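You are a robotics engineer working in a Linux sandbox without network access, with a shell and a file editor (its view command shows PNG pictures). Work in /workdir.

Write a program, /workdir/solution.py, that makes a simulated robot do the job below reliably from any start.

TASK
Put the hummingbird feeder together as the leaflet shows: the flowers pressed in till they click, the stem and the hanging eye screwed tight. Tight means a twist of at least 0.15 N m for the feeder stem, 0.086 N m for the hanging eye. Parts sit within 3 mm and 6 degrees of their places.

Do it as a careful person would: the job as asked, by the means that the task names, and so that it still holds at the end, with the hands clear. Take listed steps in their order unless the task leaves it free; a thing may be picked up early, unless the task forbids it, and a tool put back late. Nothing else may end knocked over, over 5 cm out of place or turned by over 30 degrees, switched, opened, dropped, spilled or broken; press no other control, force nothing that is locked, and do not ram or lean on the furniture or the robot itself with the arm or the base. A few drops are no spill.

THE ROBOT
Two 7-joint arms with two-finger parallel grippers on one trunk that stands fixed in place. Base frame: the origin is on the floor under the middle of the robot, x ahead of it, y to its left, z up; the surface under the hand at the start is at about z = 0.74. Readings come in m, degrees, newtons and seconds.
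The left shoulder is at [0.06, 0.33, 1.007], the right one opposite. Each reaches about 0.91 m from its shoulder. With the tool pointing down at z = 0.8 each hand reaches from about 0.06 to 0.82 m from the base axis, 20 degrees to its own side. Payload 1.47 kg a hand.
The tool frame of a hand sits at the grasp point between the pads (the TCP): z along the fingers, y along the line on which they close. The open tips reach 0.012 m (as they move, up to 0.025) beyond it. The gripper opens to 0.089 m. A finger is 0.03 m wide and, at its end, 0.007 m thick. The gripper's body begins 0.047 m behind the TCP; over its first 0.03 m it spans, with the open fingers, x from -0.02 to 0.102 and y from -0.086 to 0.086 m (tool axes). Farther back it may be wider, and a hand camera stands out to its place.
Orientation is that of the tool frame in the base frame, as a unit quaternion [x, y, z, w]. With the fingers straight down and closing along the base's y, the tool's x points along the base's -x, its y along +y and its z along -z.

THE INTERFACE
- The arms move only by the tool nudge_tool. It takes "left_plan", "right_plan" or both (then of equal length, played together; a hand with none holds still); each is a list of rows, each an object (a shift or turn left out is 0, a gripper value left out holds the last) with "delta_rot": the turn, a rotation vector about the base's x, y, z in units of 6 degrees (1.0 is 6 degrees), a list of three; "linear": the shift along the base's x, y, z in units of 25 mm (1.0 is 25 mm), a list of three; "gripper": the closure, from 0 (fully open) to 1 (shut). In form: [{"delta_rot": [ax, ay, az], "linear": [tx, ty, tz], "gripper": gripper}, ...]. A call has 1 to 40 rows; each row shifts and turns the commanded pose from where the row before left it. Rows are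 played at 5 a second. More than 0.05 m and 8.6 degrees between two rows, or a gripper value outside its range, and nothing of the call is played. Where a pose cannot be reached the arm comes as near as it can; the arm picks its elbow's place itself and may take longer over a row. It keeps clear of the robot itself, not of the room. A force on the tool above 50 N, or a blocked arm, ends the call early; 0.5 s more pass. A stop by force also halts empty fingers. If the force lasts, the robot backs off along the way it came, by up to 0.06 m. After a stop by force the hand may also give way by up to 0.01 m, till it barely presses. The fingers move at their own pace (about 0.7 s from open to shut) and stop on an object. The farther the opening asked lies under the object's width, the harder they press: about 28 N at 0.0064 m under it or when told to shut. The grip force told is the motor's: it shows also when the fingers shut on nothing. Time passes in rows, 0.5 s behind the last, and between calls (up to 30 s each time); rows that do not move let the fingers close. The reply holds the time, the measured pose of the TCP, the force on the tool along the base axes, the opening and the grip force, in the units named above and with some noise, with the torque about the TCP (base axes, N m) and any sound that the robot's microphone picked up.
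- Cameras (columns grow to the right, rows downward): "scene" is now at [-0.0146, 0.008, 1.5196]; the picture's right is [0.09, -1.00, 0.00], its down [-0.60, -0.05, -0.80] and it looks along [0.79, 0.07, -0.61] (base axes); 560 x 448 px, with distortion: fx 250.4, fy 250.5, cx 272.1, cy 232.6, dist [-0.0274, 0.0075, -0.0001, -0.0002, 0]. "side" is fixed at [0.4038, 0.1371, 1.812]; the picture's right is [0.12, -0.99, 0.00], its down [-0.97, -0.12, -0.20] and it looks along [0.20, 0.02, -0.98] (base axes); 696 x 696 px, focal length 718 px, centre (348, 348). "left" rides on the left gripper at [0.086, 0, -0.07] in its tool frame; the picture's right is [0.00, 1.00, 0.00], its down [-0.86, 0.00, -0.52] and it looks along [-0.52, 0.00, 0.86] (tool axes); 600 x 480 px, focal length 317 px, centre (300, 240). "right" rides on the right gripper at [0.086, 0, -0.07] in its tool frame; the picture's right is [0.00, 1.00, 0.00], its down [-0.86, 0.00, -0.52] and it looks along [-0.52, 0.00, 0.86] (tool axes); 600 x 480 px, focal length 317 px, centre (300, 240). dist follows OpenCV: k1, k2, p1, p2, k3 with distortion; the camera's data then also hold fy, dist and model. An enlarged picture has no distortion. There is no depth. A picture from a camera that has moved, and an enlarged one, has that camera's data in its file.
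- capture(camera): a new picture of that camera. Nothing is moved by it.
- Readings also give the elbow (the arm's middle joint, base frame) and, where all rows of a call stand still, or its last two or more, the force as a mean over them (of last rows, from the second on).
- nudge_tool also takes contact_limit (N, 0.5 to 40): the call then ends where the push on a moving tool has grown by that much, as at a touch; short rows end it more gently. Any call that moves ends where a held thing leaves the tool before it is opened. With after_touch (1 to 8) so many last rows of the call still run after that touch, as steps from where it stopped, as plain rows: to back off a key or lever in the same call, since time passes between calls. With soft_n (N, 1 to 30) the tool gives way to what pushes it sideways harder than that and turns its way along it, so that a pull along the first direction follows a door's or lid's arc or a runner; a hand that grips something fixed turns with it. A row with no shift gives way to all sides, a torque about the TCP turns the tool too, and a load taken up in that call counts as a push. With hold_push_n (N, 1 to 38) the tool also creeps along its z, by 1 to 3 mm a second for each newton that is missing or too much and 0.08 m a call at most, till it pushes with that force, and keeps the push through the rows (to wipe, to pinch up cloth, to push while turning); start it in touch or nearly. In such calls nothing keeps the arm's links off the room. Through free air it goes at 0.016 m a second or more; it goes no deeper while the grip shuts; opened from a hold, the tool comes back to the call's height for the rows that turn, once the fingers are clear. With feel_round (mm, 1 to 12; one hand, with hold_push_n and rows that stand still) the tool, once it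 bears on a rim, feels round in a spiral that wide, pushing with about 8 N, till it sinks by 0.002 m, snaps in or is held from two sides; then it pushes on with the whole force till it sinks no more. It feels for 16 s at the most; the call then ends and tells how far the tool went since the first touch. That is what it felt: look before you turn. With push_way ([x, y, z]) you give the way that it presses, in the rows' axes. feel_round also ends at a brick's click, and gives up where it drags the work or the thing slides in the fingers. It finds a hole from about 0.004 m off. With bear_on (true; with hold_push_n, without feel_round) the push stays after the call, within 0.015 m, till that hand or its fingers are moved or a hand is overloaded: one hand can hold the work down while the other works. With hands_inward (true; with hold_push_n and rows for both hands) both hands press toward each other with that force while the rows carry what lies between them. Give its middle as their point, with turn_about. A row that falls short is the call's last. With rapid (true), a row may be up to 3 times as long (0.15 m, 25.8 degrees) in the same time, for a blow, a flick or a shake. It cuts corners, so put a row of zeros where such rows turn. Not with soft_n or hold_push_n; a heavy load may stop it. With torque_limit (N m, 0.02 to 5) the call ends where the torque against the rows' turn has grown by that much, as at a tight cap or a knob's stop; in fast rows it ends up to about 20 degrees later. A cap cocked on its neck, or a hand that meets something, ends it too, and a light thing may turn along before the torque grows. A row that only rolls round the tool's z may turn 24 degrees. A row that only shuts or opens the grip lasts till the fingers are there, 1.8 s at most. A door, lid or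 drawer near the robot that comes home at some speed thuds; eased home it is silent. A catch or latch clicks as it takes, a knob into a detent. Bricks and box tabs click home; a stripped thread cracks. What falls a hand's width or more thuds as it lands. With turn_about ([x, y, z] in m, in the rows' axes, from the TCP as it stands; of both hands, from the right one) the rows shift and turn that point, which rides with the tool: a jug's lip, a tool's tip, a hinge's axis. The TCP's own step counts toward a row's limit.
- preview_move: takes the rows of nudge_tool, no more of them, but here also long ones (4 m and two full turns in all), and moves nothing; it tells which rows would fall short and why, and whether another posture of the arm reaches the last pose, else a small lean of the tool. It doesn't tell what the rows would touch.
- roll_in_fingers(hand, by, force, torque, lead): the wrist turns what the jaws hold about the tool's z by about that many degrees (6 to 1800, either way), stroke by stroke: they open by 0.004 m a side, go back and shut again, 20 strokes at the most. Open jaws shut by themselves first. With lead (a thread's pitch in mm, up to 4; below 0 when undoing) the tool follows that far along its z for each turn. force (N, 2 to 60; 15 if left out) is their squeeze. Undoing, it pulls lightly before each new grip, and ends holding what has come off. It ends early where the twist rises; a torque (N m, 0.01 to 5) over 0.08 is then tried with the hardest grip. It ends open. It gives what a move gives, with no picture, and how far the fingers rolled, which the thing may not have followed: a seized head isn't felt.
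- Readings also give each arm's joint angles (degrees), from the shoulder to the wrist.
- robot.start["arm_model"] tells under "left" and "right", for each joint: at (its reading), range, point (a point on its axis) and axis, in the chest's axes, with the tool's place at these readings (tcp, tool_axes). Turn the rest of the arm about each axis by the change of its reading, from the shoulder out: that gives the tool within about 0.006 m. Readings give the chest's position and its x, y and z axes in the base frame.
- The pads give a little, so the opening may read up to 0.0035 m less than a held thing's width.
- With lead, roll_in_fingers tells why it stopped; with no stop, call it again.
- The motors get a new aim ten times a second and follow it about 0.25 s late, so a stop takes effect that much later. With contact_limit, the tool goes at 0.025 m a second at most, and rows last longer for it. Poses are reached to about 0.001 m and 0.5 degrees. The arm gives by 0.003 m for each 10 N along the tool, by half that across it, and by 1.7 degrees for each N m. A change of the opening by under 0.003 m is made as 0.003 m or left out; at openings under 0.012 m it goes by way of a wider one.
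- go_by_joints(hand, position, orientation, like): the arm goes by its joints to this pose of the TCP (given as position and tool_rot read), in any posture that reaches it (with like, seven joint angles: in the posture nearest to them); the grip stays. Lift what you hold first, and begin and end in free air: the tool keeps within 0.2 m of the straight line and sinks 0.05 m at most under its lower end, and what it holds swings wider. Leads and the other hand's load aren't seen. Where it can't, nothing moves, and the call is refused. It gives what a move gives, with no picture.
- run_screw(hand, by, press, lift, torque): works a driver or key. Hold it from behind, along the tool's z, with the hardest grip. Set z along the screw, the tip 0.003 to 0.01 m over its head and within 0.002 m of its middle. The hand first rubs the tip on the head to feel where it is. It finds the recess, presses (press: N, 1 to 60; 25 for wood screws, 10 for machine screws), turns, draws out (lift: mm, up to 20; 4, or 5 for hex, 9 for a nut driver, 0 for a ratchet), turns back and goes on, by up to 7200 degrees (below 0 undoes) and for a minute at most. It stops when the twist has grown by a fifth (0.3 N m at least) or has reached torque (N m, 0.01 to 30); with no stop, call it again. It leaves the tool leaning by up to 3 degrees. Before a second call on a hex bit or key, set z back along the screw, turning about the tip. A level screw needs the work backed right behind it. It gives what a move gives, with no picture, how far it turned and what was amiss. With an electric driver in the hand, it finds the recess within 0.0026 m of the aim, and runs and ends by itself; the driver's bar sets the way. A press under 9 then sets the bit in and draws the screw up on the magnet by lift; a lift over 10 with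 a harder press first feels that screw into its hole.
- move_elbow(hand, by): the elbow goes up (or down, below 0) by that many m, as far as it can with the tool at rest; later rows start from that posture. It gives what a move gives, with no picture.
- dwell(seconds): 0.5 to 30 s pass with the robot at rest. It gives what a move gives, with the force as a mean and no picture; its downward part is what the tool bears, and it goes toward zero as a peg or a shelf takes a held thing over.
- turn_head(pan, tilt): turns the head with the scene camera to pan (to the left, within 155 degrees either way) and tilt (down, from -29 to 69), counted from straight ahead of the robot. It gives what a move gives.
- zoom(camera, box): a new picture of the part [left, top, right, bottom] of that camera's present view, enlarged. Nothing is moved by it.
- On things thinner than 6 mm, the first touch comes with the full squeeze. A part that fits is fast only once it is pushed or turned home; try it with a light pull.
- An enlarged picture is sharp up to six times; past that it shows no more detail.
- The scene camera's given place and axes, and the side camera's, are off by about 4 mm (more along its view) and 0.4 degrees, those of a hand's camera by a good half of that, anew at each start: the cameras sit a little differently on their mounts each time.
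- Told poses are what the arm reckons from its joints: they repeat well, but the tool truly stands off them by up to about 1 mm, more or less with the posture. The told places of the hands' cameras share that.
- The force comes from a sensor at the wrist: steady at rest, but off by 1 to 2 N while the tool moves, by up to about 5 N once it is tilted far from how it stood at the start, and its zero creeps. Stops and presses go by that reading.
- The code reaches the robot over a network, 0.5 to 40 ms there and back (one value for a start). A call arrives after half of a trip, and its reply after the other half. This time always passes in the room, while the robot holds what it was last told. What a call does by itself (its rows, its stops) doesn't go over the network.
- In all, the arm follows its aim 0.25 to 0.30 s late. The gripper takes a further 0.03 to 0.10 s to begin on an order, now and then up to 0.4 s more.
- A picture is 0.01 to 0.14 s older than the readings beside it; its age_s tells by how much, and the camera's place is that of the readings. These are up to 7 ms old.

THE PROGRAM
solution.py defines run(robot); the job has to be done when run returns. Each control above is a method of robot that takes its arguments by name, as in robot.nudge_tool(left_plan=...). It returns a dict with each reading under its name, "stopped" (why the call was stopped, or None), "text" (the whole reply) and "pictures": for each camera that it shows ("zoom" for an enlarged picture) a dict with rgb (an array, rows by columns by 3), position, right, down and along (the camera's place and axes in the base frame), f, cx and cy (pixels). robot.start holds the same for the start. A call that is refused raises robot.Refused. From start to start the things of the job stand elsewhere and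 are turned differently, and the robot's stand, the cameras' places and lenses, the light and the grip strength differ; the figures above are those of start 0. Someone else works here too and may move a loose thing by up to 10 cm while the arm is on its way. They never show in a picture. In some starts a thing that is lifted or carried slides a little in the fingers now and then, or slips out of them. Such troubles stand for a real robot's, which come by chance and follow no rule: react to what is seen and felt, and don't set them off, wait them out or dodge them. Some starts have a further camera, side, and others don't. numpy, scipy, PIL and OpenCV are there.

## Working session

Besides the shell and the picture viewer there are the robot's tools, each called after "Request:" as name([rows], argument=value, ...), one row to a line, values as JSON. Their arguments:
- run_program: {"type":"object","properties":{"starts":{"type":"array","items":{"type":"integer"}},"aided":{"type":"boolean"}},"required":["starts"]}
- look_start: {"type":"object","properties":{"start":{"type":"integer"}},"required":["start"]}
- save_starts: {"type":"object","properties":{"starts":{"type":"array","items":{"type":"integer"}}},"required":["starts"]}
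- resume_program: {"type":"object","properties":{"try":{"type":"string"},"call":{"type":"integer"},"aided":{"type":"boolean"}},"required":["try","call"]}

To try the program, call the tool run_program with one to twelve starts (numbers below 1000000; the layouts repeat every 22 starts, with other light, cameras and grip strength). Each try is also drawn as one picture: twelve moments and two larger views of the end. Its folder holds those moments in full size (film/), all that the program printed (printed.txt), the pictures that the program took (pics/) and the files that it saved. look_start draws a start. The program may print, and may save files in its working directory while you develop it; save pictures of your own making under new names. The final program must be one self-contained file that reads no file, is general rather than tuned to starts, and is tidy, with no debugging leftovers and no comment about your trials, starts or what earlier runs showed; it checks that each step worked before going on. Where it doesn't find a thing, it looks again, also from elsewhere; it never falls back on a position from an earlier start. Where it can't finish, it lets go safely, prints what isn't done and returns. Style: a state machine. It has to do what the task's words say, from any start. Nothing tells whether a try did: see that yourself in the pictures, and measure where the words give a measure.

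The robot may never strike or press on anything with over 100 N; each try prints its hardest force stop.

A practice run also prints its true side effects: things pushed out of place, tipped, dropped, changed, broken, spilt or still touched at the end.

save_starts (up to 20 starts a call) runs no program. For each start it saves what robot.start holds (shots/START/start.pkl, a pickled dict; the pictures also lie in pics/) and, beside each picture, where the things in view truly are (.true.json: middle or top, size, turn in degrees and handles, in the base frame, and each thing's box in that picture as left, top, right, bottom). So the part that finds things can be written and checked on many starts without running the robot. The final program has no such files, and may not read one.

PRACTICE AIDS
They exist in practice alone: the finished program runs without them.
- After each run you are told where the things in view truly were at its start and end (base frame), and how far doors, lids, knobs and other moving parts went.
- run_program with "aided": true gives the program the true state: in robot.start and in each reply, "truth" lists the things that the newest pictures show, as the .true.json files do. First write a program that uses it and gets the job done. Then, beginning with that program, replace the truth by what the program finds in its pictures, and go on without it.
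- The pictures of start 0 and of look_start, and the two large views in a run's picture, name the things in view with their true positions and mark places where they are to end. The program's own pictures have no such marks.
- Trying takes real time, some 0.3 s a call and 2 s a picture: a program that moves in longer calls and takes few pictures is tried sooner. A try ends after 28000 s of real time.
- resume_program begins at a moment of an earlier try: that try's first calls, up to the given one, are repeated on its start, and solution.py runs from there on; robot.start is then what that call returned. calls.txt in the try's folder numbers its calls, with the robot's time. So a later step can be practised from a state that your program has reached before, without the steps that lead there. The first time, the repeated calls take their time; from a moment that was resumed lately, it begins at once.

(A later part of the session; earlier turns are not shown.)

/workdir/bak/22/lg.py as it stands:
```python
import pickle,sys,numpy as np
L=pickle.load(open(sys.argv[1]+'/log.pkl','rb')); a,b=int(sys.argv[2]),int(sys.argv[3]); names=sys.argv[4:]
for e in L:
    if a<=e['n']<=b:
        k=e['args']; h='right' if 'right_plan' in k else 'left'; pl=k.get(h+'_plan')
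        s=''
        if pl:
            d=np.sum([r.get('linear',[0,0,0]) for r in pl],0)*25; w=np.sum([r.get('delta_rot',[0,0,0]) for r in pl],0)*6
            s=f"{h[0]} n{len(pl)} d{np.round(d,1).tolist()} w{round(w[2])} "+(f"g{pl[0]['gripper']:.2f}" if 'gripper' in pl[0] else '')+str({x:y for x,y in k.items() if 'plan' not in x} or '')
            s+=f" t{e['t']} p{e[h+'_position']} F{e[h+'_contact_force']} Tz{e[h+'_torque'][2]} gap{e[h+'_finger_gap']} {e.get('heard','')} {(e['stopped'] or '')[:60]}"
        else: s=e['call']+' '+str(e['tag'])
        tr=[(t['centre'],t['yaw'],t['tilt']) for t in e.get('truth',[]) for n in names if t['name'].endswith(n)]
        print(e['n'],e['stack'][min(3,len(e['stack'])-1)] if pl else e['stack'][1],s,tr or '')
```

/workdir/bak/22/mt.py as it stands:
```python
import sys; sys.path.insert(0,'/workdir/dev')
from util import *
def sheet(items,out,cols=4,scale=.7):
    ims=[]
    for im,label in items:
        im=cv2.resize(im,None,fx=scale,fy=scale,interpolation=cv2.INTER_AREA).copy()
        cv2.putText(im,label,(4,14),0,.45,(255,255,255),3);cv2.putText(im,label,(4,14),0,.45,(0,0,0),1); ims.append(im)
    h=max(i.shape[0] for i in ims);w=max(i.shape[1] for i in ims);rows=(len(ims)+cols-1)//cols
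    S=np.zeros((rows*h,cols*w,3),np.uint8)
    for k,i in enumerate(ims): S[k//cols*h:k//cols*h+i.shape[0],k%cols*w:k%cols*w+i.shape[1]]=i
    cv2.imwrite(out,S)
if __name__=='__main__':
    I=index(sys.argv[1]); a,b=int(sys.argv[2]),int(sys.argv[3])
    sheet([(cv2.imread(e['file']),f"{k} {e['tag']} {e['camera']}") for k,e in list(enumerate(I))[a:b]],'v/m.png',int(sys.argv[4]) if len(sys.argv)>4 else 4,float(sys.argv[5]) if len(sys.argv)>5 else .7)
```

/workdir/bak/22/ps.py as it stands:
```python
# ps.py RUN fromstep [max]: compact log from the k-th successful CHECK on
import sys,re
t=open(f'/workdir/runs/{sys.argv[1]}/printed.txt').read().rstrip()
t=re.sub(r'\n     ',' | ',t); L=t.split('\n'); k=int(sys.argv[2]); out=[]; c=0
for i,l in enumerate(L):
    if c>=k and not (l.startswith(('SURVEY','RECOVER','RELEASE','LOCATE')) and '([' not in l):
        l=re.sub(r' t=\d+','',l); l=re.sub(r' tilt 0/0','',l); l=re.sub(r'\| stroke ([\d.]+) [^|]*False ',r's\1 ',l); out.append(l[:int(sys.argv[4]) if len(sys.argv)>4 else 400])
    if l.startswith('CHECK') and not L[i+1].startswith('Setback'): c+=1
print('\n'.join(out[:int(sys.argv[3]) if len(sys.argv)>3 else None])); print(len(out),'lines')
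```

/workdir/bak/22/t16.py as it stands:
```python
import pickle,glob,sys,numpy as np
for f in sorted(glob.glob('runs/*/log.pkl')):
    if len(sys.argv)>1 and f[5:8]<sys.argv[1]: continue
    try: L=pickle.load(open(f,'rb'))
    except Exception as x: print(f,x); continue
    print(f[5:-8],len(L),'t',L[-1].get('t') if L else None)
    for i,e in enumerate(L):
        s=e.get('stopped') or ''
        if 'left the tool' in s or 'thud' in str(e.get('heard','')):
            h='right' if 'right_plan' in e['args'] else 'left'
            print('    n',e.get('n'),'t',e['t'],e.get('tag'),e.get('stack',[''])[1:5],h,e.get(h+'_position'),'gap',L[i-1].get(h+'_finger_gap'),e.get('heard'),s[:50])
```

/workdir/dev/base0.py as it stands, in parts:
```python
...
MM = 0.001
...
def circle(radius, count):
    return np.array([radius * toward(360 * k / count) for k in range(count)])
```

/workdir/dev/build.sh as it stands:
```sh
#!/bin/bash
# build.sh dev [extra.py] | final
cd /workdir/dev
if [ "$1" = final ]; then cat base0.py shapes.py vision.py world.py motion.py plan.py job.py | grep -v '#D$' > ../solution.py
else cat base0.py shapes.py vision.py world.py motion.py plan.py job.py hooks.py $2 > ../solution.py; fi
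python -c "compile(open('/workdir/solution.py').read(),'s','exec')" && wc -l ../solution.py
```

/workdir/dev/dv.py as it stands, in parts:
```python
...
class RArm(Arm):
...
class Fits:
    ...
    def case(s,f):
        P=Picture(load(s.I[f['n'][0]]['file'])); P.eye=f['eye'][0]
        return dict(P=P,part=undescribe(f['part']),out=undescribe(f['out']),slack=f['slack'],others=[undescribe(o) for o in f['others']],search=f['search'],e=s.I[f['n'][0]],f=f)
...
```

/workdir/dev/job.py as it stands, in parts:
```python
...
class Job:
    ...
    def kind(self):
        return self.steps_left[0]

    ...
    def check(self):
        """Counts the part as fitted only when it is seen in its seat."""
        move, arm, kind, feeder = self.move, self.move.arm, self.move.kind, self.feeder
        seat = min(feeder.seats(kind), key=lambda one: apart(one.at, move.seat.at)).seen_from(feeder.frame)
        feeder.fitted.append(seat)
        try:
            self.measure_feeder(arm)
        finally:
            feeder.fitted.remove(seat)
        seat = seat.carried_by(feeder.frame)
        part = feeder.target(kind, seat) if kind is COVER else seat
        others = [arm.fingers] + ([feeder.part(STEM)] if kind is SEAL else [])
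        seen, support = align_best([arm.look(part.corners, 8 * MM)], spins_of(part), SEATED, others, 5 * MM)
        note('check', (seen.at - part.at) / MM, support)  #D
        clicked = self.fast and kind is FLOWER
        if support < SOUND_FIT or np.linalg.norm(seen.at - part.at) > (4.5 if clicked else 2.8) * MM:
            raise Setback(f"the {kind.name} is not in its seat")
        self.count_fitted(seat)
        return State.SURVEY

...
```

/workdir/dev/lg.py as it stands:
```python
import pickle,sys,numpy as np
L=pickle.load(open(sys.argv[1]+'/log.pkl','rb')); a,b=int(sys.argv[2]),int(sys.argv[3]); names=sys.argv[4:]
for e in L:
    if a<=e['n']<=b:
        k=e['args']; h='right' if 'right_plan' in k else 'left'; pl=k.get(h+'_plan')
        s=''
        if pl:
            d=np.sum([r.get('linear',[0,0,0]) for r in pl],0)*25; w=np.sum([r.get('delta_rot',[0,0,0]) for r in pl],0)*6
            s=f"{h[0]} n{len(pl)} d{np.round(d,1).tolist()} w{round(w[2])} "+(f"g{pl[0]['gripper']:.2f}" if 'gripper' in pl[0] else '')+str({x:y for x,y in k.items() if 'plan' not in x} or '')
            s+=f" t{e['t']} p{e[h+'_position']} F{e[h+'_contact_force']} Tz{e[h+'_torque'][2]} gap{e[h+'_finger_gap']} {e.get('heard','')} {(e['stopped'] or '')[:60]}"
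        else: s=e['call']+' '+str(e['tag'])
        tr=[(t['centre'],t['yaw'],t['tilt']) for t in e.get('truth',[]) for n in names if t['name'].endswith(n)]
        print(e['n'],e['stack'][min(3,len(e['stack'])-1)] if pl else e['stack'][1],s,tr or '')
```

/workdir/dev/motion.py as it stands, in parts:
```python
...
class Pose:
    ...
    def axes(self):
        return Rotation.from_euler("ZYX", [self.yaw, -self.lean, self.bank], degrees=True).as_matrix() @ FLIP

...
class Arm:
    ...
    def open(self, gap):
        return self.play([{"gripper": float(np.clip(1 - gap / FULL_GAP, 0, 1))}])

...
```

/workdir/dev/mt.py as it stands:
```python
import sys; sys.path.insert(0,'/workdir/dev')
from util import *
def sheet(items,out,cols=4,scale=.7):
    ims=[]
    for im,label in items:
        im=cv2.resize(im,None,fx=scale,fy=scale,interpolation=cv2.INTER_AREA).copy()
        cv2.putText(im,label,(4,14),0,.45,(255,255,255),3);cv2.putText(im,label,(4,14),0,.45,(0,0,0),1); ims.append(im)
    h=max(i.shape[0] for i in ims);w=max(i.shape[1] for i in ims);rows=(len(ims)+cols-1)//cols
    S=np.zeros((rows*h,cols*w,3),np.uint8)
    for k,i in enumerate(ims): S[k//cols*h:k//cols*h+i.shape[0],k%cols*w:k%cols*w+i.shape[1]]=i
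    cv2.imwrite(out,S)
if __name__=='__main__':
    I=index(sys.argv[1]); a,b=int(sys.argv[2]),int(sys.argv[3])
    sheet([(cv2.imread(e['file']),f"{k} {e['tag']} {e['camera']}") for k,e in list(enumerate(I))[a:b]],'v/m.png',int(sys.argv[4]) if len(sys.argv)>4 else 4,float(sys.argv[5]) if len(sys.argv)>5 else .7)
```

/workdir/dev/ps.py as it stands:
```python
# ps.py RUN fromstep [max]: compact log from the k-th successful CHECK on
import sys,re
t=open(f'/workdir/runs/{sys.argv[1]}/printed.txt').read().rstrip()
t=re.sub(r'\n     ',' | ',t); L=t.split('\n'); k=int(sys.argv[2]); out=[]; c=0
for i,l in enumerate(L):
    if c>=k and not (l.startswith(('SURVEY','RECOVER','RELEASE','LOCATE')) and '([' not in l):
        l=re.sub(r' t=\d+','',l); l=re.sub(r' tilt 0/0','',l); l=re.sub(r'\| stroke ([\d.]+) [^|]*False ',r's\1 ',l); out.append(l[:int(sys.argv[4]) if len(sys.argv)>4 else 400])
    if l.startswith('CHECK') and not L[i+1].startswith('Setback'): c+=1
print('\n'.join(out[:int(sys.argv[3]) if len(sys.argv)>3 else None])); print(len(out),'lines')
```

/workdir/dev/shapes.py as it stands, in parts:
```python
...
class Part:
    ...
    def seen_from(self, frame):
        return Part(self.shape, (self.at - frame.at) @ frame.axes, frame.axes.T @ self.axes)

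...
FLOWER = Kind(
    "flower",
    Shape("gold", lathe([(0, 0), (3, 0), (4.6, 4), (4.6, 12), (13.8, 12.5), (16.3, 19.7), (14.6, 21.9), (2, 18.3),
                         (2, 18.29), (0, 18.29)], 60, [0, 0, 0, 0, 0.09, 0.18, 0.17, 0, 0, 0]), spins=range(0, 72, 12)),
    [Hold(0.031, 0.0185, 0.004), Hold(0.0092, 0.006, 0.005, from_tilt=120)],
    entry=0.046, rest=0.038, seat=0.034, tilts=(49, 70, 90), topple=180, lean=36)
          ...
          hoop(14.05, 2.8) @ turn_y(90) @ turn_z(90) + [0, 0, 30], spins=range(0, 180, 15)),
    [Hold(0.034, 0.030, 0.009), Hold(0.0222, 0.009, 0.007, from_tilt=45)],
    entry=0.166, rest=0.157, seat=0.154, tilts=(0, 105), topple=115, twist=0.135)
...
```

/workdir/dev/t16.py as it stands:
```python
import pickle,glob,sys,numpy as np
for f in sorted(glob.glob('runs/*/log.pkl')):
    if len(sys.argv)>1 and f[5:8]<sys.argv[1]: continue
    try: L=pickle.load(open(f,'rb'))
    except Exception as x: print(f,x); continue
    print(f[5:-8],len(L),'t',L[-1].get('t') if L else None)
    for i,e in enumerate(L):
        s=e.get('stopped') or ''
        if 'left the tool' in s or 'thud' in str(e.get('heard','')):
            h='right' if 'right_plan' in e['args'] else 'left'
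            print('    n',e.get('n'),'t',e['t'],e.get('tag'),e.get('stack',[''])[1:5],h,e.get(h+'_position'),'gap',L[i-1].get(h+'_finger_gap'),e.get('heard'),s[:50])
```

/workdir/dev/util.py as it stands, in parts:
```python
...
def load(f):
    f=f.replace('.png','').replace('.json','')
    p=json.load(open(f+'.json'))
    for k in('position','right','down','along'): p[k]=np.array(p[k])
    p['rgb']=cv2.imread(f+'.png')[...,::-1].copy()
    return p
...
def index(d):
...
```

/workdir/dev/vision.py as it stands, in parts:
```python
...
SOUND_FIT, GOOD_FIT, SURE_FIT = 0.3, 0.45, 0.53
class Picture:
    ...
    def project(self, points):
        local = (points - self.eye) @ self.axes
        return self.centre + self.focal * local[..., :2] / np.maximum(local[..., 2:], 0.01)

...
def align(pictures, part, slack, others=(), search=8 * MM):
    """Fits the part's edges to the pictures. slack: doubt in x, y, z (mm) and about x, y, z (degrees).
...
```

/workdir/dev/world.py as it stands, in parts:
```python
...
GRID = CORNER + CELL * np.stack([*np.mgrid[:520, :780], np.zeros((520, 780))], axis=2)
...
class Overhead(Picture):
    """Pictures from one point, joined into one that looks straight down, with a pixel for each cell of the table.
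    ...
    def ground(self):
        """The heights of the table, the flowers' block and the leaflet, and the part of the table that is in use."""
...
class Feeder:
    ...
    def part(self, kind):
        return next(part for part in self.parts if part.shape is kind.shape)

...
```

```bash
cd /workdir; cat > dev/t15.py <<'E'
from dv import *
for run in ('023_start0','020_start0','020_start6'):
  X=Fits('runs/'+run); seen=set()
  for f in X.F:
    if f['by'] in('grip','sense_held') and f['n'][0] not in seen:
        seen.add(f['n'][0]); c=X.case(f); fg=c['others'][0]
        p,q=align([c['P']],fg,(2,2,2,0,0,0),[c['out']],3*MM)
        print(run,f['n'],f['name'],f['by'],c['e']['camera'],'fingers off',(p.at-fg.at)@fg.axes/MM,round(q,2),'part',c['out'].seen_from(fg).at/MM,np.degrees(c['out'].seen_from(fg).axes[:2,2]),'gap',RArm(c['e']).gap)
E
python dev/t15.py
```

```text
023_start0 [45] seal* grip right fingers off [-1.76  0.06  2.17] 0.5 part [-2.28  0.09 28.15] [ 7.78 -0.39] gap 0.018
023_start0 [48] seal* sense_held right fingers off [-2.48  0.34  2.69] 0.67 part [-2.6   0.43 28.11] [ 7.76 -0.38] gap 0.018
023_start0 [64] seal* grip left fingers off [-1.33 -0.67  3.15] 0.66 part [-0.57 -0.69 26.9 ] [ 0.13 -0.06] gap 0.018
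023_start0 [67] seal* sense_held left fingers off [-2.38  0.    3.3 ] 0.5 part [-1.58 -0.07 26.9 ] [ 0.12 -0.06] gap 0.018
023_start0 [98] hanging eye grip right fingers off [ 0.57  1.04 -1.06] 0.31 part [-12.77   0.35  47.95] [19.44  0.26] gap 0.006
023_start0 [102] hanging eye sense_held right fingers off [ 0.81  0.81 -1.29] 0.28 part [-12.52   0.09  48.04] [18.92  0.09] gap 0.006
023_start0 [125] hanging eye grip left fingers off [-5.13 -0.48  6.58] 0.31 part [-0.68 -0.54 45.1 ] [ 0.03 -0.21] gap 0.006
023_start0 [128] hanging eye sense_held left fingers off [-4.86 -0.8   6.19] 0.41 part [-0.56 -0.99 45.1 ] [-0.01 -1.25] gap 0.006
020_start0 [27] cover grip left fingers off [-2.09 -0.24  1.43] 0.43 part [-0.73 -0.4  39.8 ] [-0.04  0.2 ] gap 0.03
020_start0 [30] cover sense_held left fingers off [-1.53  0.12  1.35] 0.38 part [-0.44  0.05 39.8 ] [0.06 0.06] gap 0.03
020_start0 [57] flower grip left fingers off [-1.97 -0.17  3.52] 0.38 part [ 0.13 -0.17 39.4 ] [-0.15 -0.02] gap 0.0296
020_start0 [60] flower sense_held left fingers off [-2.51 -0.26  3.51] 0.33 part [-0.51 -0.33 39.4 ] [-0.23  0.01] gap 0.0296
020_start0 [83] flower grip left fingers off [-2.28  0.17  3.49] 0.35 part [ 0.11  0.16 39.3 ] [-0.25 -0.17] gap 0.0296
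020_start0 [86] flower sense_held left fingers off [-2.4  -0.27  3.3 ] 0.36 part [-0.28 -0.3  39.3 ] [-0.34 -0.21] gap 0.0296
020_start0 [120] flower grip left fingers off [-1.45 -0.3   3.11] 0.4 part [-0.12 -0.33 38.99] [-0.14  0.22] gap 0.0296
020_start0 [123] flower sense_held left fingers off [-2.52 -0.33  3.24] 0.42 part [-1.17 -0.38 38.99] [-0.2   0.24] gap 0.0296
020_start0 [146] flower grip left fingers off [-2.12 -0.2   3.51] 0.47 part [ 0.38 -0.27 39.6 ] [-0.39  0.  ] gap 0.0296
020_start0 [149] flower sense_held left fingers off [-1.46 -0.    3.54] 0.4 part [ 1.07 -0.15 39.59] [-0.48  0.03] gap 0.0296
020_start0 [171] flower grip left fingers off [-2.19  0.15  3.47] 0.4 part [-2.92  0.07 40.3 ] [3.71 0.22] gap 0.0296
020_start0 [174] flower sense_held left fingers off [-2.68 -0.7   3.25] 0.27 part [-3.27 -0.83 40.27] [3.56 0.19] gap 0.0296
020_start0 [199] flower grip left fingers off [-2.35  0.1   4.1 ] 0.49 part [-2.7   0.05 41.63] [ 7.89 -0.02] gap 0.0296
020_start0 [202] flower sense_held left fingers off [-3.04 -0.63  3.37] 0.35 part [-3.64 -0.68 41.5 ] [ 7.78 -0.01] gap 0.0296
020_start0 [226] stem grip left fingers off [-2.56 -0.2   2.04] 0.32 part [-23.08  -0.79  68.85] [22.98  0.49] gap 0.0236
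020_start0 [229] stem sense_held left fingers off [-2.49 -0.31  2.08] 0.35 part [-23.42  -0.87  68.7 ] [23.03  0.47] gap 0.0236
020_start0 [253] stem grip left fingers off [-1.05 -0.1   1.69] 0.48 part [-0.38  0.37 68.9 ] [-0.05 -0.56] gap 0.0232
020_start0 [256] stem sense_held left fingers off [-1.66 -0.75  1.5 ] 0.51 part [-1.07 -0.11 68.9 ] [ 0.09 -0.65] gap 0.0232
020_start0 [339] ant moat grip right fingers off [-1.1   0.2   1.12] 0.55 part [-13.17   0.33  37.14] [23.25 -0.15] gap 0.0544
020_start0 [342] ant moat sense_held right fingers off [-1.15  0.36  0.97] 0.45 part [-13.39   0.48  37.05] [23.35 -0.1 ] gap 0.0544
020_start0 [366] seal* grip right fingers off [-0.86  0.13  1.19] 0.59 part [ 0.62  0.05 29.47] [ 7.89 -0.07] gap 0.0172
020_start0 [390] seal* grip right fingers off [-0.97  0.56  1.21] 0.67 part [-1.8   0.58 28.91] [ 7.64 -0.29] gap 0.0188
020_start0 [393] seal* sense_held right fingers off [-1.55  0.16  1.51] 0.77 part [-2.17  0.25 28.86] [ 7.61 -0.28] gap 0.0188
020_start0 [411] seal* grip left fingers off [ 0.1  -0.53  1.84] 0.74 part [ 0.32 -0.57 27.3 ] [-0.31  0.12] gap 0.0192
020_start0 [414] seal* sense_held left fingers off [-1.3   0.06  2.42] 0.64 part [-0.78  0.01 27.31] [-0.34  0.12] gap 0.0192
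020_start0 [423] seal* sense_held left fingers off [-1.11  0.17  2.3 ] 0.66 part [-1.87  0.13 28.32] [-1.69 -0.09] gap 0.0196
020_start6 [26] cover grip left fingers off [-1.73 -0.27  1.43] 0.43 part [-0.07 -0.6  40.1 ] [0.17 0.12] gap 0.0296
020_start6 [29] cover sense_held left fingers off [-1.83 -0.06  1.51] 0.38 part [-0.16 -0.41 40.1 ] [0.28 0.07] gap 0.0296
020_start6 [56] flower grip left fingers off [-2.66 -0.    3.46] 0.34 part [ 0.53 -0.26 39.1 ] [-0.32 -0.07] gap 0.0296
020_start6 [59] flower sense_held left fingers off [-2.2   0.04  3.43] 0.35 part [ 0.87 -0.25 39.1 ] [-0.33 -0.12] gap 0.0296
020_start6 [86] flower grip left fingers off [-2.51  0.18  3.92] 0.4 part [ 0.2 -0.  39.1] [-0.18  0.02] gap 0.0296
020_start6 [89] flower sense_held left fingers off [-2.6   0.13  4.12] 0.3 part [ 0.2  -0.14 39.1 ] [-0.24 -0.01] gap 0.0296
020_start6 [118] flower grip left fingers off [-2.62 -0.    3.73] 0.45 part [ 0.55 -0.15 39.7 ] [-0.22 -0.11] gap 0.0296
020_start6 [121] flower sense_held left fingers off [-1.62  0.37  3.66] 0.37 part [ 1.38  0.18 39.69] [-0.24 -0.08] gap 0.0296
020_start6 [150] flower grip left fingers off [-2.31  0.1   3.75] 0.48 part [ 0.54  0.09 38.8 ] [-0.04 -0.35] gap 0.0296
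020_start6 [153] flower sense_held left fingers off [-2.4   0.25  3.71] 0.37 part [ 0.34  0.15 38.8 ] [-0.03 -0.36] gap 0.0296
020_start6 [179] flower grip left fingers off [-2.42  0.2   3.87] 0.5 part [ 0.93 -0.01 39.8 ] [-0.3   0.11] gap 0.0296
020_start6 [182] flower sense_held left fingers off [-2.65  0.17  3.77] 0.34 part [ 0.57 -0.16 39.8 ] [-0.33  0.15] gap 0.0296
020_start6 [211] flower grip left fingers off [-2.84 -0.03  4.17] 0.47 part [-2.52 -0.14 41.44] [ 7.63 -0.13] gap 0.0296
020_start6 [214] flower sense_held left fingers off [-1.98  0.29  3.79] 0.33 part [-2.    0.13 41.51] [ 7.53 -0.12] gap 0.0296
020_start6 [236] stem grip left fingers off [-2.07 -0.01  1.7 ] 0.36 part [-27.84   0.51  68.23] [27.04 -0.71] gap 0.0236
020_start6 [239] stem sense_held left fingers off [-1.76 -0.12  1.57] 0.42 part [-27.66   0.34  68.33] [26.9  -0.66] gap 0.0236
020_start6 [260] stem grip left fingers off [-2.06 -0.29  2.68] 0.48 part [-0.39  0.34 69.59] [ 0.36 -0.86] gap 0.0236
020_start6 [263] stem sense_held left fingers off [-1.81 -0.82  2.3 ] 0.45 part [-0.89 -0.05 69.59] [ 0.78 -0.95] gap 0.0236
020_start6 [345] ant moat grip right fingers off [-0.96  0.02  1.4 ] 0.52 part [-8.83  0.1  38.28] [19.56 -0.07] gap 0.0543
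020_start6 [348] ant moat sense_held right fingers off [-0.91 -0.33  1.39] 0.43 part [-8.91 -0.22 38.25] [19.69 -0.08] gap 0.0543
020_start6 [368] seal* grip right fingers off [-0.62  0.04  0.43] 0.8 part [-0.66  0.06 26.69] [ 0.32 -0.31] gap 0.0182
020_start6 [395] seal* grip right fingers off [-0.37 -0.13  0.86] 0.75 part [ 0.29 -0.12 27.3 ] [-0.02 -0.34] gap 0.0182
020_start6 [418] seal* grip right fingers off [-0.75 -0.15  0.33] 0.82 part [-0.33 -0.16 26.7 ] [0.03 0.35] gap 0.0182
020_start6 [448] seal* grip right fingers off [-0.73 -0.37  0.84] 0.75 part [-0.2  -0.35 27.3 ] [-0.03 -0.23] gap 0.0182
020_start6 [473] seal* grip right fingers off [-1.34 -0.02  1.5 ] 0.81 part [-0.18 -0.03 27.5 ] [-0.06  0.12] gap 0.0182
```

```bash
cd /workdir; sed -i 's/\[Hold(0.034, 0.030, 0.009), Hold(0.0222/[Hold(0.036, 0.030, 0.009), Hold(0.0222/' dev/shapes.py; python - <<'E'
p='/workdir/dev/job.py'; s=open(p).read()
s=s.replace("""        clicked = self.fast and kind is FLOWER
        if support < SOUND_FIT or np.linalg.norm(seen.at - part.at) > (4.5 if clicked else 2.8) * MM:""","""        felt_home = self.fast and (kind is FLOWER or kind.twist)
        if support < SOUND_FIT or np.linalg.norm(seen.at - part.at) > (4.5 if felt_home else 2.8) * MM:""")
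open(p,'w').write(s)
E
dev/build.sh dev
```

```text
1674 ../solution.py
```

Request:
run_program(starts=[1,2,3,9], aided=true)

```text
start 1: the program ran to its end; ended at 747 s after 544 calls; force stops 0; side effects: none; picture: runs/024_start1/film.png
truly, at the start (base frame, m): feeder basin middle [0.651, 0.167, 0.778], turned -84.0 degrees; feeder cover middle [0.633, 0.433, 0.755], turned -81.0 degrees; ant moat middle [0.756, -0.095, 0.753], turned -93.0 degrees; moat seal middle [0.745, -0.177, 0.744], turned -88.0 degrees; feeder flower middle [0.603, 0.018, 0.757], turned -87.0 degrees; feeder flower middle [0.606, -0.046, 0.757], turned -87.0 degrees; feeder flower middle [0.609, -0.11, 0.757], turned -87.0 degrees; feeder flower middle [0.667, 0.021, 0.757], turned -87.0 degrees; feeder flower middle [0.67, -0.043, 0.757], turned -87.0 degrees; feeder flower middle [0.673, -0.107, 0.757], turned -87.0 degrees; feeder stem middle [0.795, -0.016, 0.791], turned -99.0 degrees; hanging eye middle [0.856, -0.172, 0.764], turned -86.0 degrees; flower block middle [0.638, -0.044, 0.749], turned -87.0 degrees
truly, at the end (base frame, m): feeder basin middle [0.645, 0.158, 0.778], turned -146.0 degrees; feeder cover middle [0.645, 0.158, 0.789], turned -170.0 degrees; ant moat middle [0.646, 0.158, 0.876], turned -105.0 degrees; moat seal middle [0.645, 0.158, 0.89], turned -85.0 degrees; feeder flower middle [0.681, 0.114, 0.785], turned -73.0 degrees; feeder flower middle [0.664, 0.21, 0.785], turned -83.0 degrees; feeder flower middle [0.589, 0.148, 0.785], turned 166.0 degrees; feeder flower middle [0.609, 0.2, 0.785], turned -37.0 degrees; feeder flower middle [0.7, 0.167, 0.785], turned -70.0 degrees; feeder flower middle [0.625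, 0.105, 0.785], turned -118.0 degrees; feeder stem middle [0.645, 0.158, 0.855], turned -55.0 degrees; hanging eye middle [0.645, 0.158, 0.918], turned 32.0 degrees

start 2: the program ran to its end; ended at 762 s after 550 calls; force stops 0; side effects: none; picture: runs/024_start2/film.png
truly, at the start (base frame, m): feeder basin middle [0.719, 0.16, 0.778], turned -96.0 degrees; feeder cover middle [0.726, 0.426, 0.755], turned -71.0 degrees; ant moat middle [0.808, -0.087, 0.753], turned -73.0 degrees; moat seal middle [0.755, -0.183, 0.744], turned -94.0 degrees; feeder flower middle [0.597, -0.061, 0.757], turned -79.0 degrees; feeder flower middle [0.61, -0.124, 0.757], turned -79.0 degrees; feeder flower middle [0.622, -0.187, 0.757], turned -79.0 degrees; feeder flower middle [0.66, -0.049, 0.757], turned -79.0 degrees; feeder flower middle [0.672, -0.112, 0.757], turned -79.0 degrees; feeder flower middle [0.685, -0.174, 0.757], turned -79.0 degrees; feeder stem middle [0.79, -0.015, 0.791], turned -99.0 degrees; hanging eye middle [0.809, -0.216, 0.764], turned -60.0 degrees; flower block middle [0.641, -0.118, 0.749], turned -79.0 degrees
truly, at the end (base frame, m): feeder basin middle [0.64, 0.184, 0.778], turned -141.0 degrees; feeder cover middle [0.64, 0.184, 0.789], turned -131.0 degrees; ant moat middle [0.641, 0.185, 0.876], turned -65.0 degrees; moat seal middle [0.64, 0.184, 0.89], turned -89.0 degrees; feeder flower middle [0.622, 0.237, 0.785], turned -96.0 degrees; feeder flower middle [0.585, 0.195, 0.785], turned 22.0 degrees; feeder flower middle [0.603, 0.142, 0.785], turned -127.0 degrees; feeder flower middle [0.658, 0.131, 0.785], turned -88.0 degrees; feeder flower middle [0.695, 0.173, 0.785], turned -20.0 degrees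; feeder flower middle [0.677, 0.226, 0.785], turned -45.0 degrees; feeder stem middle [0.64, 0.184, 0.855], turned -31.0 degrees; hanging eye middle [0.64, 0.184, 0.918], turned 61.0 degrees

start 3: the program ran to its end; ended at 795 s after 583 calls; force stops 0; side effects: none; picture: runs/024_start3/film.png
truly, at the start (base frame, m): feeder basin middle [0.7, 0.166, 0.778], turned -82.0 degrees; feeder cover middle [0.643, 0.418, 0.755], turned -79.0 degrees; ant moat middle [0.782, -0.103, 0.753], turned -119.0 degrees; moat seal middle [0.762, -0.171, 0.744], turned -114.0 degrees; feeder flower middle [0.604, 0.019, 0.757], turned -94.0 degrees; feeder flower middle [0.6, -0.044, 0.757], turned -94.0 degrees; feeder flower middle [0.596, -0.108, 0.757], turned -94.0 degrees; feeder flower middle [0.668, 0.015, 0.757], turned -94.0 degrees; feeder flower middle [0.664, -0.048, 0.757], turned -94.0 degrees; feeder flower middle [0.66, -0.112, 0.757], turned -94.0 degrees; feeder stem middle [0.78, 0.005, 0.791], turned -97.0 degrees; hanging eye middle [0.764, -0.238, 0.764], turned -69.0 degrees; flower block middle [0.632, -0.046, 0.749], turned -94.0 degrees
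truly, at the end (base frame, m): feeder basin middle [0.66, 0.207, 0.778], turned -129.0 degrees; feeder cover middle [0.659, 0.207, 0.789], turned -150.0 degrees; ant moat middle [0.66, 0.207, 0.876], turned -110.0 degrees; moat seal middle [0.66, 0.207, 0.89], turned -91.0 degrees; feeder flower middle [0.707, 0.179, 0.785], turned -106.0 degrees; feeder flower middle [0.659, 0.263, 0.785], turned -101.0 degrees; feeder flower middle [0.658, 0.151, 0.785], turned -177.0 degrees; feeder flower middle [0.611, 0.236, 0.785], turned -56.0 degrees; feeder flower middle [0.61, 0.18, 0.785], turned 53.0 degrees; feeder flower middle [0.708, 0.235, 0.785], turned -66.0 degrees; feeder stem middle [0.66, 0.207, 0.855], turned -52.0 degrees; hanging eye middle [0.66, 0.207, 0.918], turned 50.0 degrees

start 9: the program ran to its end; ended at 724 s after 436 calls; force stops 0; side effects: hf flower on the floor; picture: runs/024_start9/film.png
truly, at the start (base frame, m): feeder basin middle [0.7, 0.149, 0.778], turned -88.0 degrees; feeder cover middle [0.765, 0.385, 0.755], turned -89.0 degrees; ant moat middle [0.834, -0.111, 0.753], turned -74.0 degrees; moat seal middle [0.654, -0.222, 0.744], turned -93.0 degrees; feeder flower middle [0.618, -0.001, 0.757], turned -112.0 degrees; feeder flower middle [0.595, -0.06, 0.757], turned -112.0 degrees; feeder flower middle [0.571, -0.12, 0.757], turned -112.0 degrees; feeder flower middle [0.678, -0.025, 0.757], turned -112.0 degrees; feeder flower middle [0.654, -0.084, 0.757], turned -112.0 degrees; feeder flower middle [0.63, -0.144, 0.757], turned -112.0 degrees; feeder stem middle [0.792, 0.016, 0.791], turned -65.0 degrees; hanging eye middle [0.783, -0.233, 0.764], turned -107.0 degrees; flower block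 middle [0.624, -0.072, 0.749], turned -112.0 degrees
truly, at the end (base frame, m): feeder basin middle [0.646, 0.177, 0.778], turned -91.0 degrees; feeder cover middle [0.647, 0.178, 0.789], turned -116.0 degrees; ant moat middle [0.834, -0.111, 0.753], turned -74.0 degrees; moat seal middle [0.654, -0.222, 0.744], turned -93.0 degrees; feeder flower middle [0.703, 0.181, 0.785], turned -95.0 degrees; feeder flower middle [0.591, 0.174, 0.785], turned -153.0 degrees; feeder flower middle [0.585, -0.068, 0.011], turned -114.0 degrees; feeder flower middle [0.671, 0.228, 0.785], turned -123.0 degrees; feeder flower middle [0.678, 0.131, 0.785], turned -65.0 degrees; feeder flower middle [0.622, 0.127, 0.785], turned -46.0 degrees; feeder stem middle [0.792, 0.016, 0.791], turned -65.0 degrees; hanging eye middle [0.783, -0.233, 0.764], turned -107.0 degrees
```

```bash
cd /workdir; for s in 1 2 3 9; do echo == $s; grep -h -i "setback\|Not done\|assembled\|Error\|slid" runs/024_start$s/printed.txt | cut -c1-200; done; python dev/t16.py 024; python dev/ps.py 024_start9 5 40 330
```

```text
== 1
     slid [-1.66 -0.12 -0.06] [-0.019 -0.012 0.000] 0.923
     slid [1.34 -0.40 0.06] [0.016 0.015 0.001] 0.681
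The feeder is assembled.
== 2
The feeder is assembled.
== 3
     slid [-2.81 -0.82 -0.32] [-0.022 0.001 0.000] 0.859
     slid [2.87 0.57 -0.78] [0.016 0.014 -0.001] 0.807
Setback in AIM: stopped in row 5 (right hand): the held thing left the tool; the commanded pose is now the measured one
The feeder is assembled.
== 9
Setback in AIM: stopped in row 6 (left hand): the held thing left the tool; the commanded pose is now the measured one
     slid [3.62 -0.24 -0.18] [0.017 0.013 0.000] 0.761
Setback in SEARCH: the flower is nowhere to be seen
Setback in SEARCH: the flower is nowhere to be seen
Setback in SEARCH: the flower is nowhere to be seen
Setback in SEARCH: the flower is nowhere to be seen
     slid [1.82 0.99 1.51] [-0.12 0.01 0.01] 0.744
Setback in AIM: the place for the flower is not where it was
Setback in SEARCH: the flower is nowhere to be seen
Setback in SEARCH: the flower is nowhere to be seen
Not done: flower, stem, ant moat, seal, hanging eye
024_start1 544 t None
024_start2 550 t None
024_start3 583 t None
    n 376 t 513.7 AIM ['play', 'follow', 'travel', 'aim'] right [0.7784, -0.1029, 0.8851] gap 0.0539 None stopped in row 5 (right hand): the held thing left
024_start9 436 t 724.5
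    n 131 t 179.4 AIM ['play', 'follow', 'travel', 'aim'] left [0.5787, -0.0907, 0.8758] gap 0.0297 None stopped in row 6 (left hand): the held thing left 
    n 132 t 180.3 RECOVER ['play', 'open', 'open_and_rise', 'recover'] left [0.5787, -0.0906, 0.8758] gap 0.0 thud 
CHOOSE n=208 | move flower right <[0.6271 -0.1449 0.7870] y18 l8> <[0.6233 0.1249 0.8150] y84 l8> True 0.000
APPROACH n=209 | look [0.79 0.45 0.00] 0.883 vs[0.4 0.2 0.0]
GRIP n=215 | gap 0.030 [27.80] [0.30 -0.80 0.10] | gripped [-2.29 0.10 41.07] 0.812 vs[0.4 -0.0 -0.0] | bias [0.36 0.01 -0.45]
AIM n=229 | held [-0.29 -0.26 -0.04] 0.764 | held is vs[-0.6 -0.9 -0.3] | target [-0.81 -0.52 -0.00] 0.963
INSERT n=231 | down [0.000 0.000 0.000] -2.8 [0.00 -0.40 0.70] True None
PRESS n=238 | press 18 True [2.40 1.60 18.00] [0.6221 0.1236 0.8152]
CHECK n=243 | feeder [0.6473 0.1765 0.7400] 4.2 vs[-0.7 -1.5 -0.0] | check [0.11 0.36 0.27] 0.776
CHOOSE n=248
SEARCH n=248 | stock 4 0.859 ()
CHOOSE n=251
SEARCH n=251 | stock 4 0.859 ()
CHOOSE n=255
SEARCH n=255 | stock 4 0.859 ()
CHOOSE n=258
SEARCH n=258 | stock 4 0.859 ()
CHOOSE n=260
SEARCH n=260 | stock 4 0.859 ()
CHOOSE n=263
SEARCH n=263 | stock 4 0.859 ()
CHOOSE n=266
SEARCH n=266
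Setback in SEARCH: the flower is nowhere to be seen
CHOOSE n=269
CHOOSE n=274
SEARCH n=274 | stock 4 0.847 ()
CHOOSE n=276
SEARCH n=276 | stock 4 0.847 ()
CHOOSE n=279
SEARCH n=279 | stock 4 0.847 ()
CHOOSE n=282
SEARCH n=282 | stock 4 0.847 ()
CHOOSE n=284
SEARCH n=284 | stock 4 0.847 ()
CHOOSE n=287
SEARCH n=287 | stock 4 0.847 ()
CHOOSE n=290
SEARCH n=290
Setback in SEARCH: the flower is nowhere to be seen
CHOOSE n=293
CHOOSE n=298
122 lines
```

View /workdir/runs/024_start9/film.png

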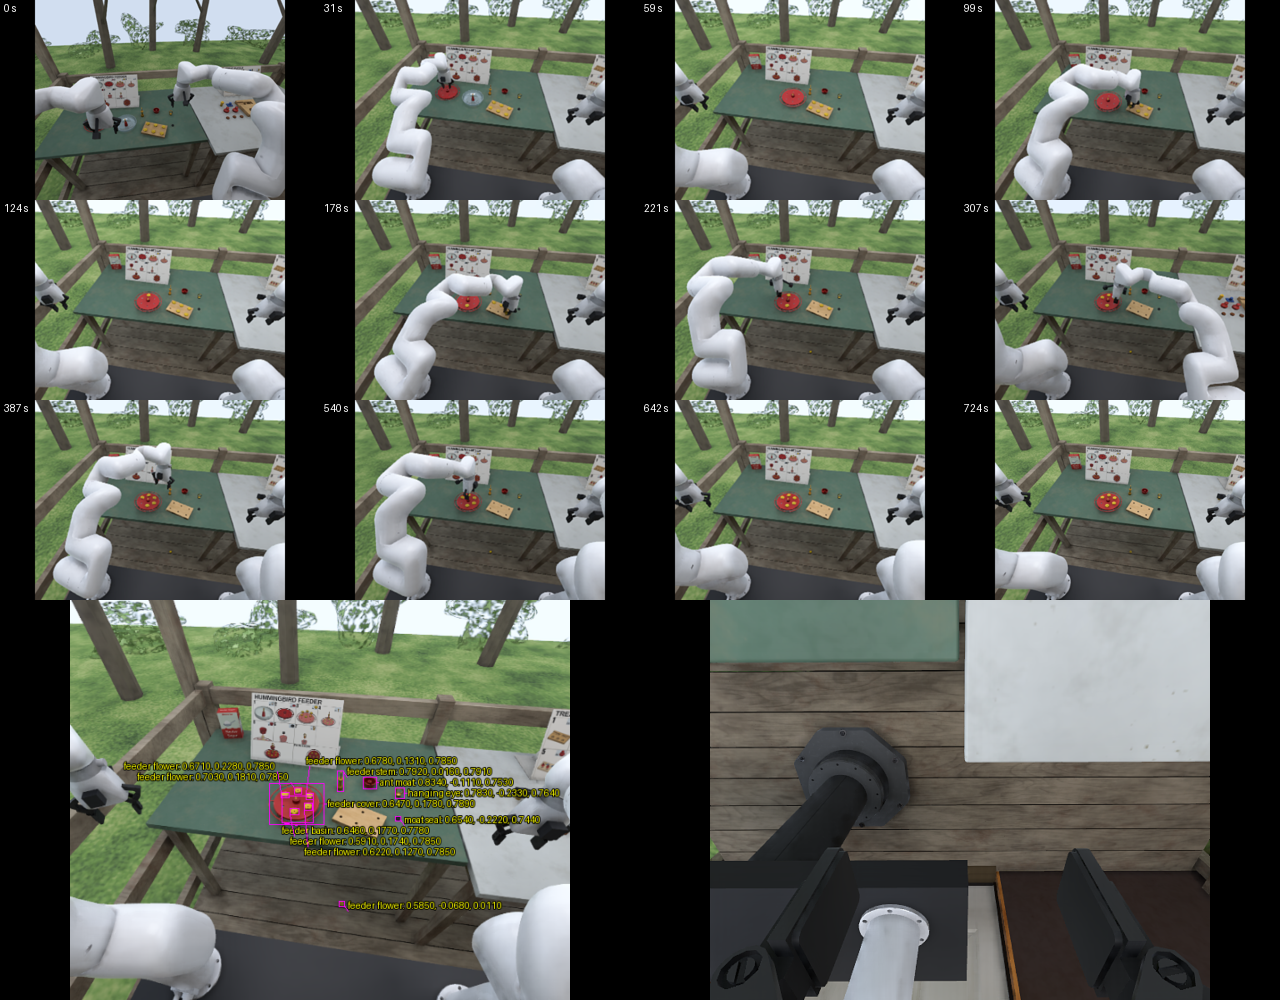

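```bash
cd /workdir; python dev/lg.py runs/024_start9 122 137 | cut -c1-260; cat > dev/t15.py <<'E'
from dv import *
I=index('runs/024_start9'); ims=[]
for n0 in (110,133):
    S=[e for e in I if e['camera']=='scene' and e['n']>n0][:2]; print([e['n'] for e in S])
    V=Overhead([Picture(load(e['file'])) for e in S]); im=V.rgb[...,::-1].copy()
    for p,c in (((.5787,-.0907,.74),(0,0,255)),((.585,-.068,.74),(255,0,0))):
        cv2.circle(im,tuple(V.project(np.array(p)).astype(int)),4,c,1)
    g,t=V.ground(); print('table front x',[round(GRID[np.argmax(t[:,k]),0,0],3) for k in range(150,700,100)])
    ims.append((im[::-1,::-1][170:480,250:700].copy(),str(n0)))
sheet(ims,'v/m.png',2,1.8)
E
python dev/t15.py
```

```text
122 settle l n2 d[-0.9, -0.3, 0.2] w0  t169.2 p[0.5716, -0.1192, 0.8085] F[0.3, 0.0, -0.1] Tz-0.01 gap0.0443   
123 settle l n2 d[-0.1, -0.3, 0.1] w0  t170.2 p[0.5716, -0.1192, 0.8084] F[0.1, 0.1, -0.1] Tz-0.01 gap0.0443   
124 settle l n2 d[-0.1, -0.3, 0.1] w0  t171.1 p[0.5705, -0.1204, 0.8084] F[0.0, 0.3, -0.2] Tz0.0 gap0.0443   
125 settle l n2 d[0.6, 0.5, 0.1] w0  t172.1 p[0.5719, -0.1192, 0.8086] F[-0.1, 0.0, 0.0] Tz-0.01 gap0.0443   
126 close_on l n7 d[0.0, 0.0, -23.5] w0 {'contact_limit': 4} t174.0 p[0.5713, -0.1192, 0.7854] F[0.1, 0.0, 0.1] Tz0.0 gap0.0443   
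127 settle l n2 d[0.1, -0.3, -0.2] w0  t175.0 p[0.5713, -0.1193, 0.7856] F[0.0, 0.0, 0.1] Tz0.0 gap0.0443   
128 close_on l n1 d[0, 0, 0] w0 g1.00 t176.4 p[0.5715, -0.12, 0.7854] F[0.1, 0.1, -0.2] Tz0.0 gap0.0297   
129 look zoom GRIP 
130 grip l n3 d[0.0, 0.0, 20.0] w0  t177.8 p[0.5718, -0.1199, 0.8055] F[-0.1, 0.1, -0.3] Tz-0.01 gap0.0297   
131 travel l n26 d[97.6, 366.7, 33.9] w-43  t179.4 p[0.5787, -0.0907, 0.8758] F[-0.2, -0.2, -0.1] Tz0.01 gap0.0  stopped in row 6 (left hand): the held thing left the tool;  
132 open_and_rise l n1 d[0, 0, 0] w0 g0.56 t180.3 p[0.5787, -0.0906, 0.8758] F[0.0, 0.2, -0.3] Tz0.0 gap0.0389 thud  
133 open_and_rise l n2 d[0.0, 0.0, 10.0] w0  t181.3 p[0.5786, -0.0904, 0.8855] F[0.0, -0.1, -0.1] Tz0.0 gap0.0389   
134 open_and_rise l n3 d[0.1, -0.2, 17.7] w0  t182.4 p[0.5786, -0.091, 0.904] F[0.1, 0.0, 0.0] Tz-0.01 gap0.0389   
135 travel l n23 d[-218.6, 711.0, 66.0] w75  t187.8 p[0.3607, 0.6203, 0.9692] F[0.0, -0.1, -0.2] Tz-0.01 gap0.0389   
136 survey zoom SURVEY 
137 survey zoom SURVEY 
[115, 116]
table front x [np.float64(0.476), np.float64(0.473), np.float64(0.47), np.float64(0.466), np.float64(0.464), np.float64(0.466)]
[136, 137]
table front x [np.float64(0.476), np.float64(0.473), np.float64(0.468), np.float64(0.466), np.float64(0.464), np.float64(0.464)]
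```

View /workdir/v/m.png

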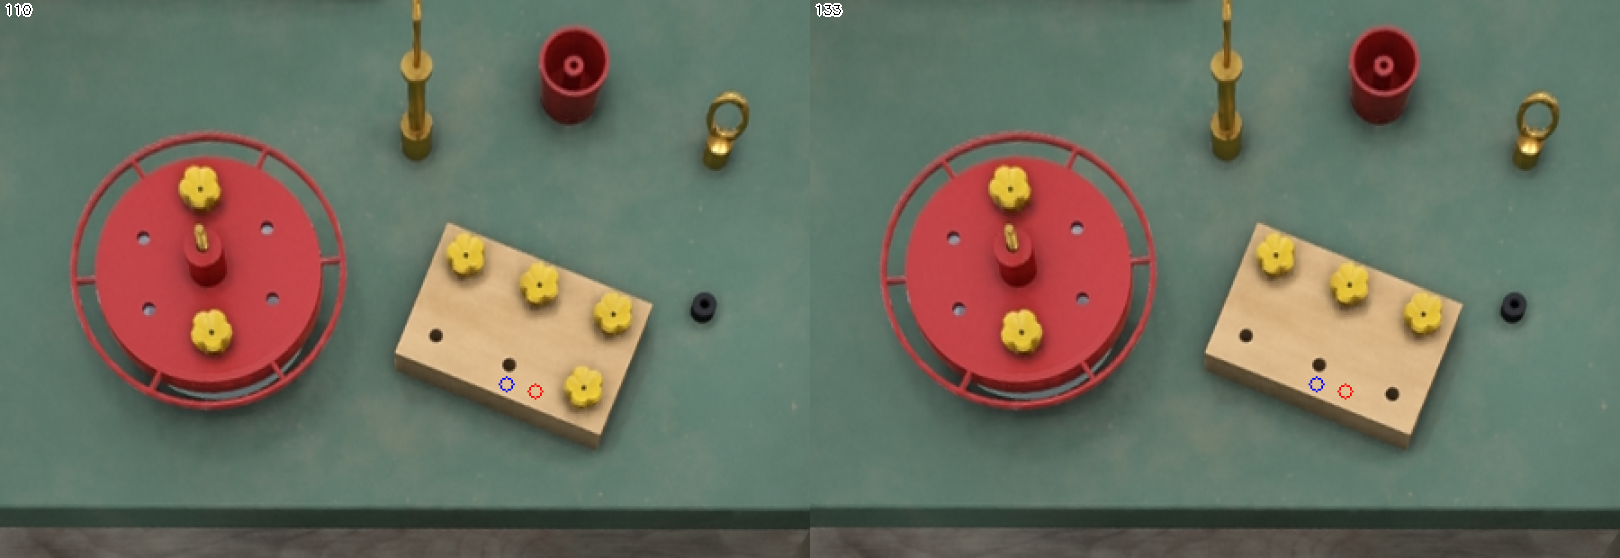

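```bash
cd /workdir; python dev/t16.py | grep -B1 "^    n" | grep -v '^--' | cut -c1-200; python dev/ps.py 024_start3 8 14 330; cat runs/024_start9/calls.txt | sed -n 129,136p | cut -c1-200; ls runs/024_start9 runs/024_start9/film
```

```text
012_start1 332 t None
    n 39 t 68.5 None ['play', 'follow', 'travel', 'fit'] left [0.6327, 0.4328, 0.8603] gap None None stopped in row 5 (left hand): the held thing left 
013_start9 164 t None
    n 156 t 203.0 None ['play', 'follow', 'travel', 'fit'] left [0.6433, 0.0166, 0.8398] gap None None stopped in row 12 (left hand): the held thing left
019_start1 318 t 478.0
    n 152 t 200.4 AIM ['play', 'follow', 'travel', 'aim'] left [0.6314, 0.0437, 0.8753] gap 0.0296 None stopped in row 13 (left hand): the held thing left
024_start3 583 t None
    n 376 t 513.7 AIM ['play', 'follow', 'travel', 'aim'] right [0.7784, -0.1029, 0.8851] gap 0.0539 None stopped in row 5 (right hand): the held thing left
024_start9 436 t 724.5
    n 131 t 179.4 AIM ['play', 'follow', 'travel', 'aim'] left [0.5787, -0.0907, 0.8758] gap 0.0297 None stopped in row 6 (left hand): the held thing left 
    n 132 t 180.3 RECOVER ['play', 'open', 'open_and_rise', 'recover'] left [0.5787, -0.0906, 0.8758] gap 0.0 thud 
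CHOOSE n=355 | move ant moat right <[0.7786 -0.1059 0.7791] y17 l28> <[0.6570 0.2046 0.9021] y42 l28> True 0.000
APPROACH n=356 | look [-0.25 2.88 0.00] 0.821 vs[-0.8 0.8 -0.0]
GRIP n=362 | gap 0.054 [28.20] [-0.40 0.10 -0.10] | gripped [-16.21 0.24 36.33] 0.791 vs[-1.0 0.8 -0.1] | bias [-0.34 -0.02 0.23]
AIM n=375
Setback in AIM: stopped in row 5 (right hand): the held thing left the tool; the commanded pose is now the measured one
CHOOSE n=382
CHOOSE n=388 | move ant moat right <[0.7744 -0.1088 0.7791] y17 l28> <[0.6566 0.2040 0.9021] y42 l28> True 0.000
APPROACH n=389 | look [0.54 1.67 -0.00] 0.756 vs[-0.3 0.7 -0.0]
GRIP n=392 | gap 0.055 [27.80] [-0.50 0.00 -0.20] | gripped [-16.39 -0.06 35.92] 0.750 vs[-0.5 1.2 -0.2] | bias [-0.29 -0.02 0.17]
AIM n=398 | held [-0.08 0.27 -0.04] 0.815 | held is vs[-1.3 0.4 -0.1] | target [-0.05 1.51 0.00] 0.916
INSERT n=400 | down [0.000 0.000 0.000] -0.068 [-0.60 0.20 0.40] True None
CHECK n=405 | feeder [0.6575 0.2082 0.7400] 37.3 vs[-2.5 2.2 -0.0] | check [1.15 -0.97 -0.78] 0.764
SURVEY n=407 | stock 2 0.838 ([0.5554 0.1762 0.7800] [0.9018 0.1626 0.7520] [0.5620 0.2473 0.7980] [0.5921 0.1222 0.7980])
CHOOSE n=410 | move seal right <[0.7602 -0.1703 0.7670] y13 l0> <[0.5450 0.0850 0.7670] y41 l0> False 0.000
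41 lines
129 176.5 s zoom
130 177.8 s nudge_tool
131 179.4 s nudge_tool
132 180.3 s nudge_tool
133 181.3 s nudge_tool
134 182.4 s nudge_tool
135 187.8 s nudge_tool
136 187.8 s zoom
runs/024_start9:
calls.txt
film
film.png
fits.pkl
log.pkl
pics
printed.txt
snaps.pkl
solution.py

runs/024_start9/film:
00_0s.png
01_31s.png
02_59s.png
03_99s.png
04_124s.png
05_178s.png
06_221s.png
07_307s.png
08_387s.png
09_540s.png
10_642s.png
11_724s.png
```

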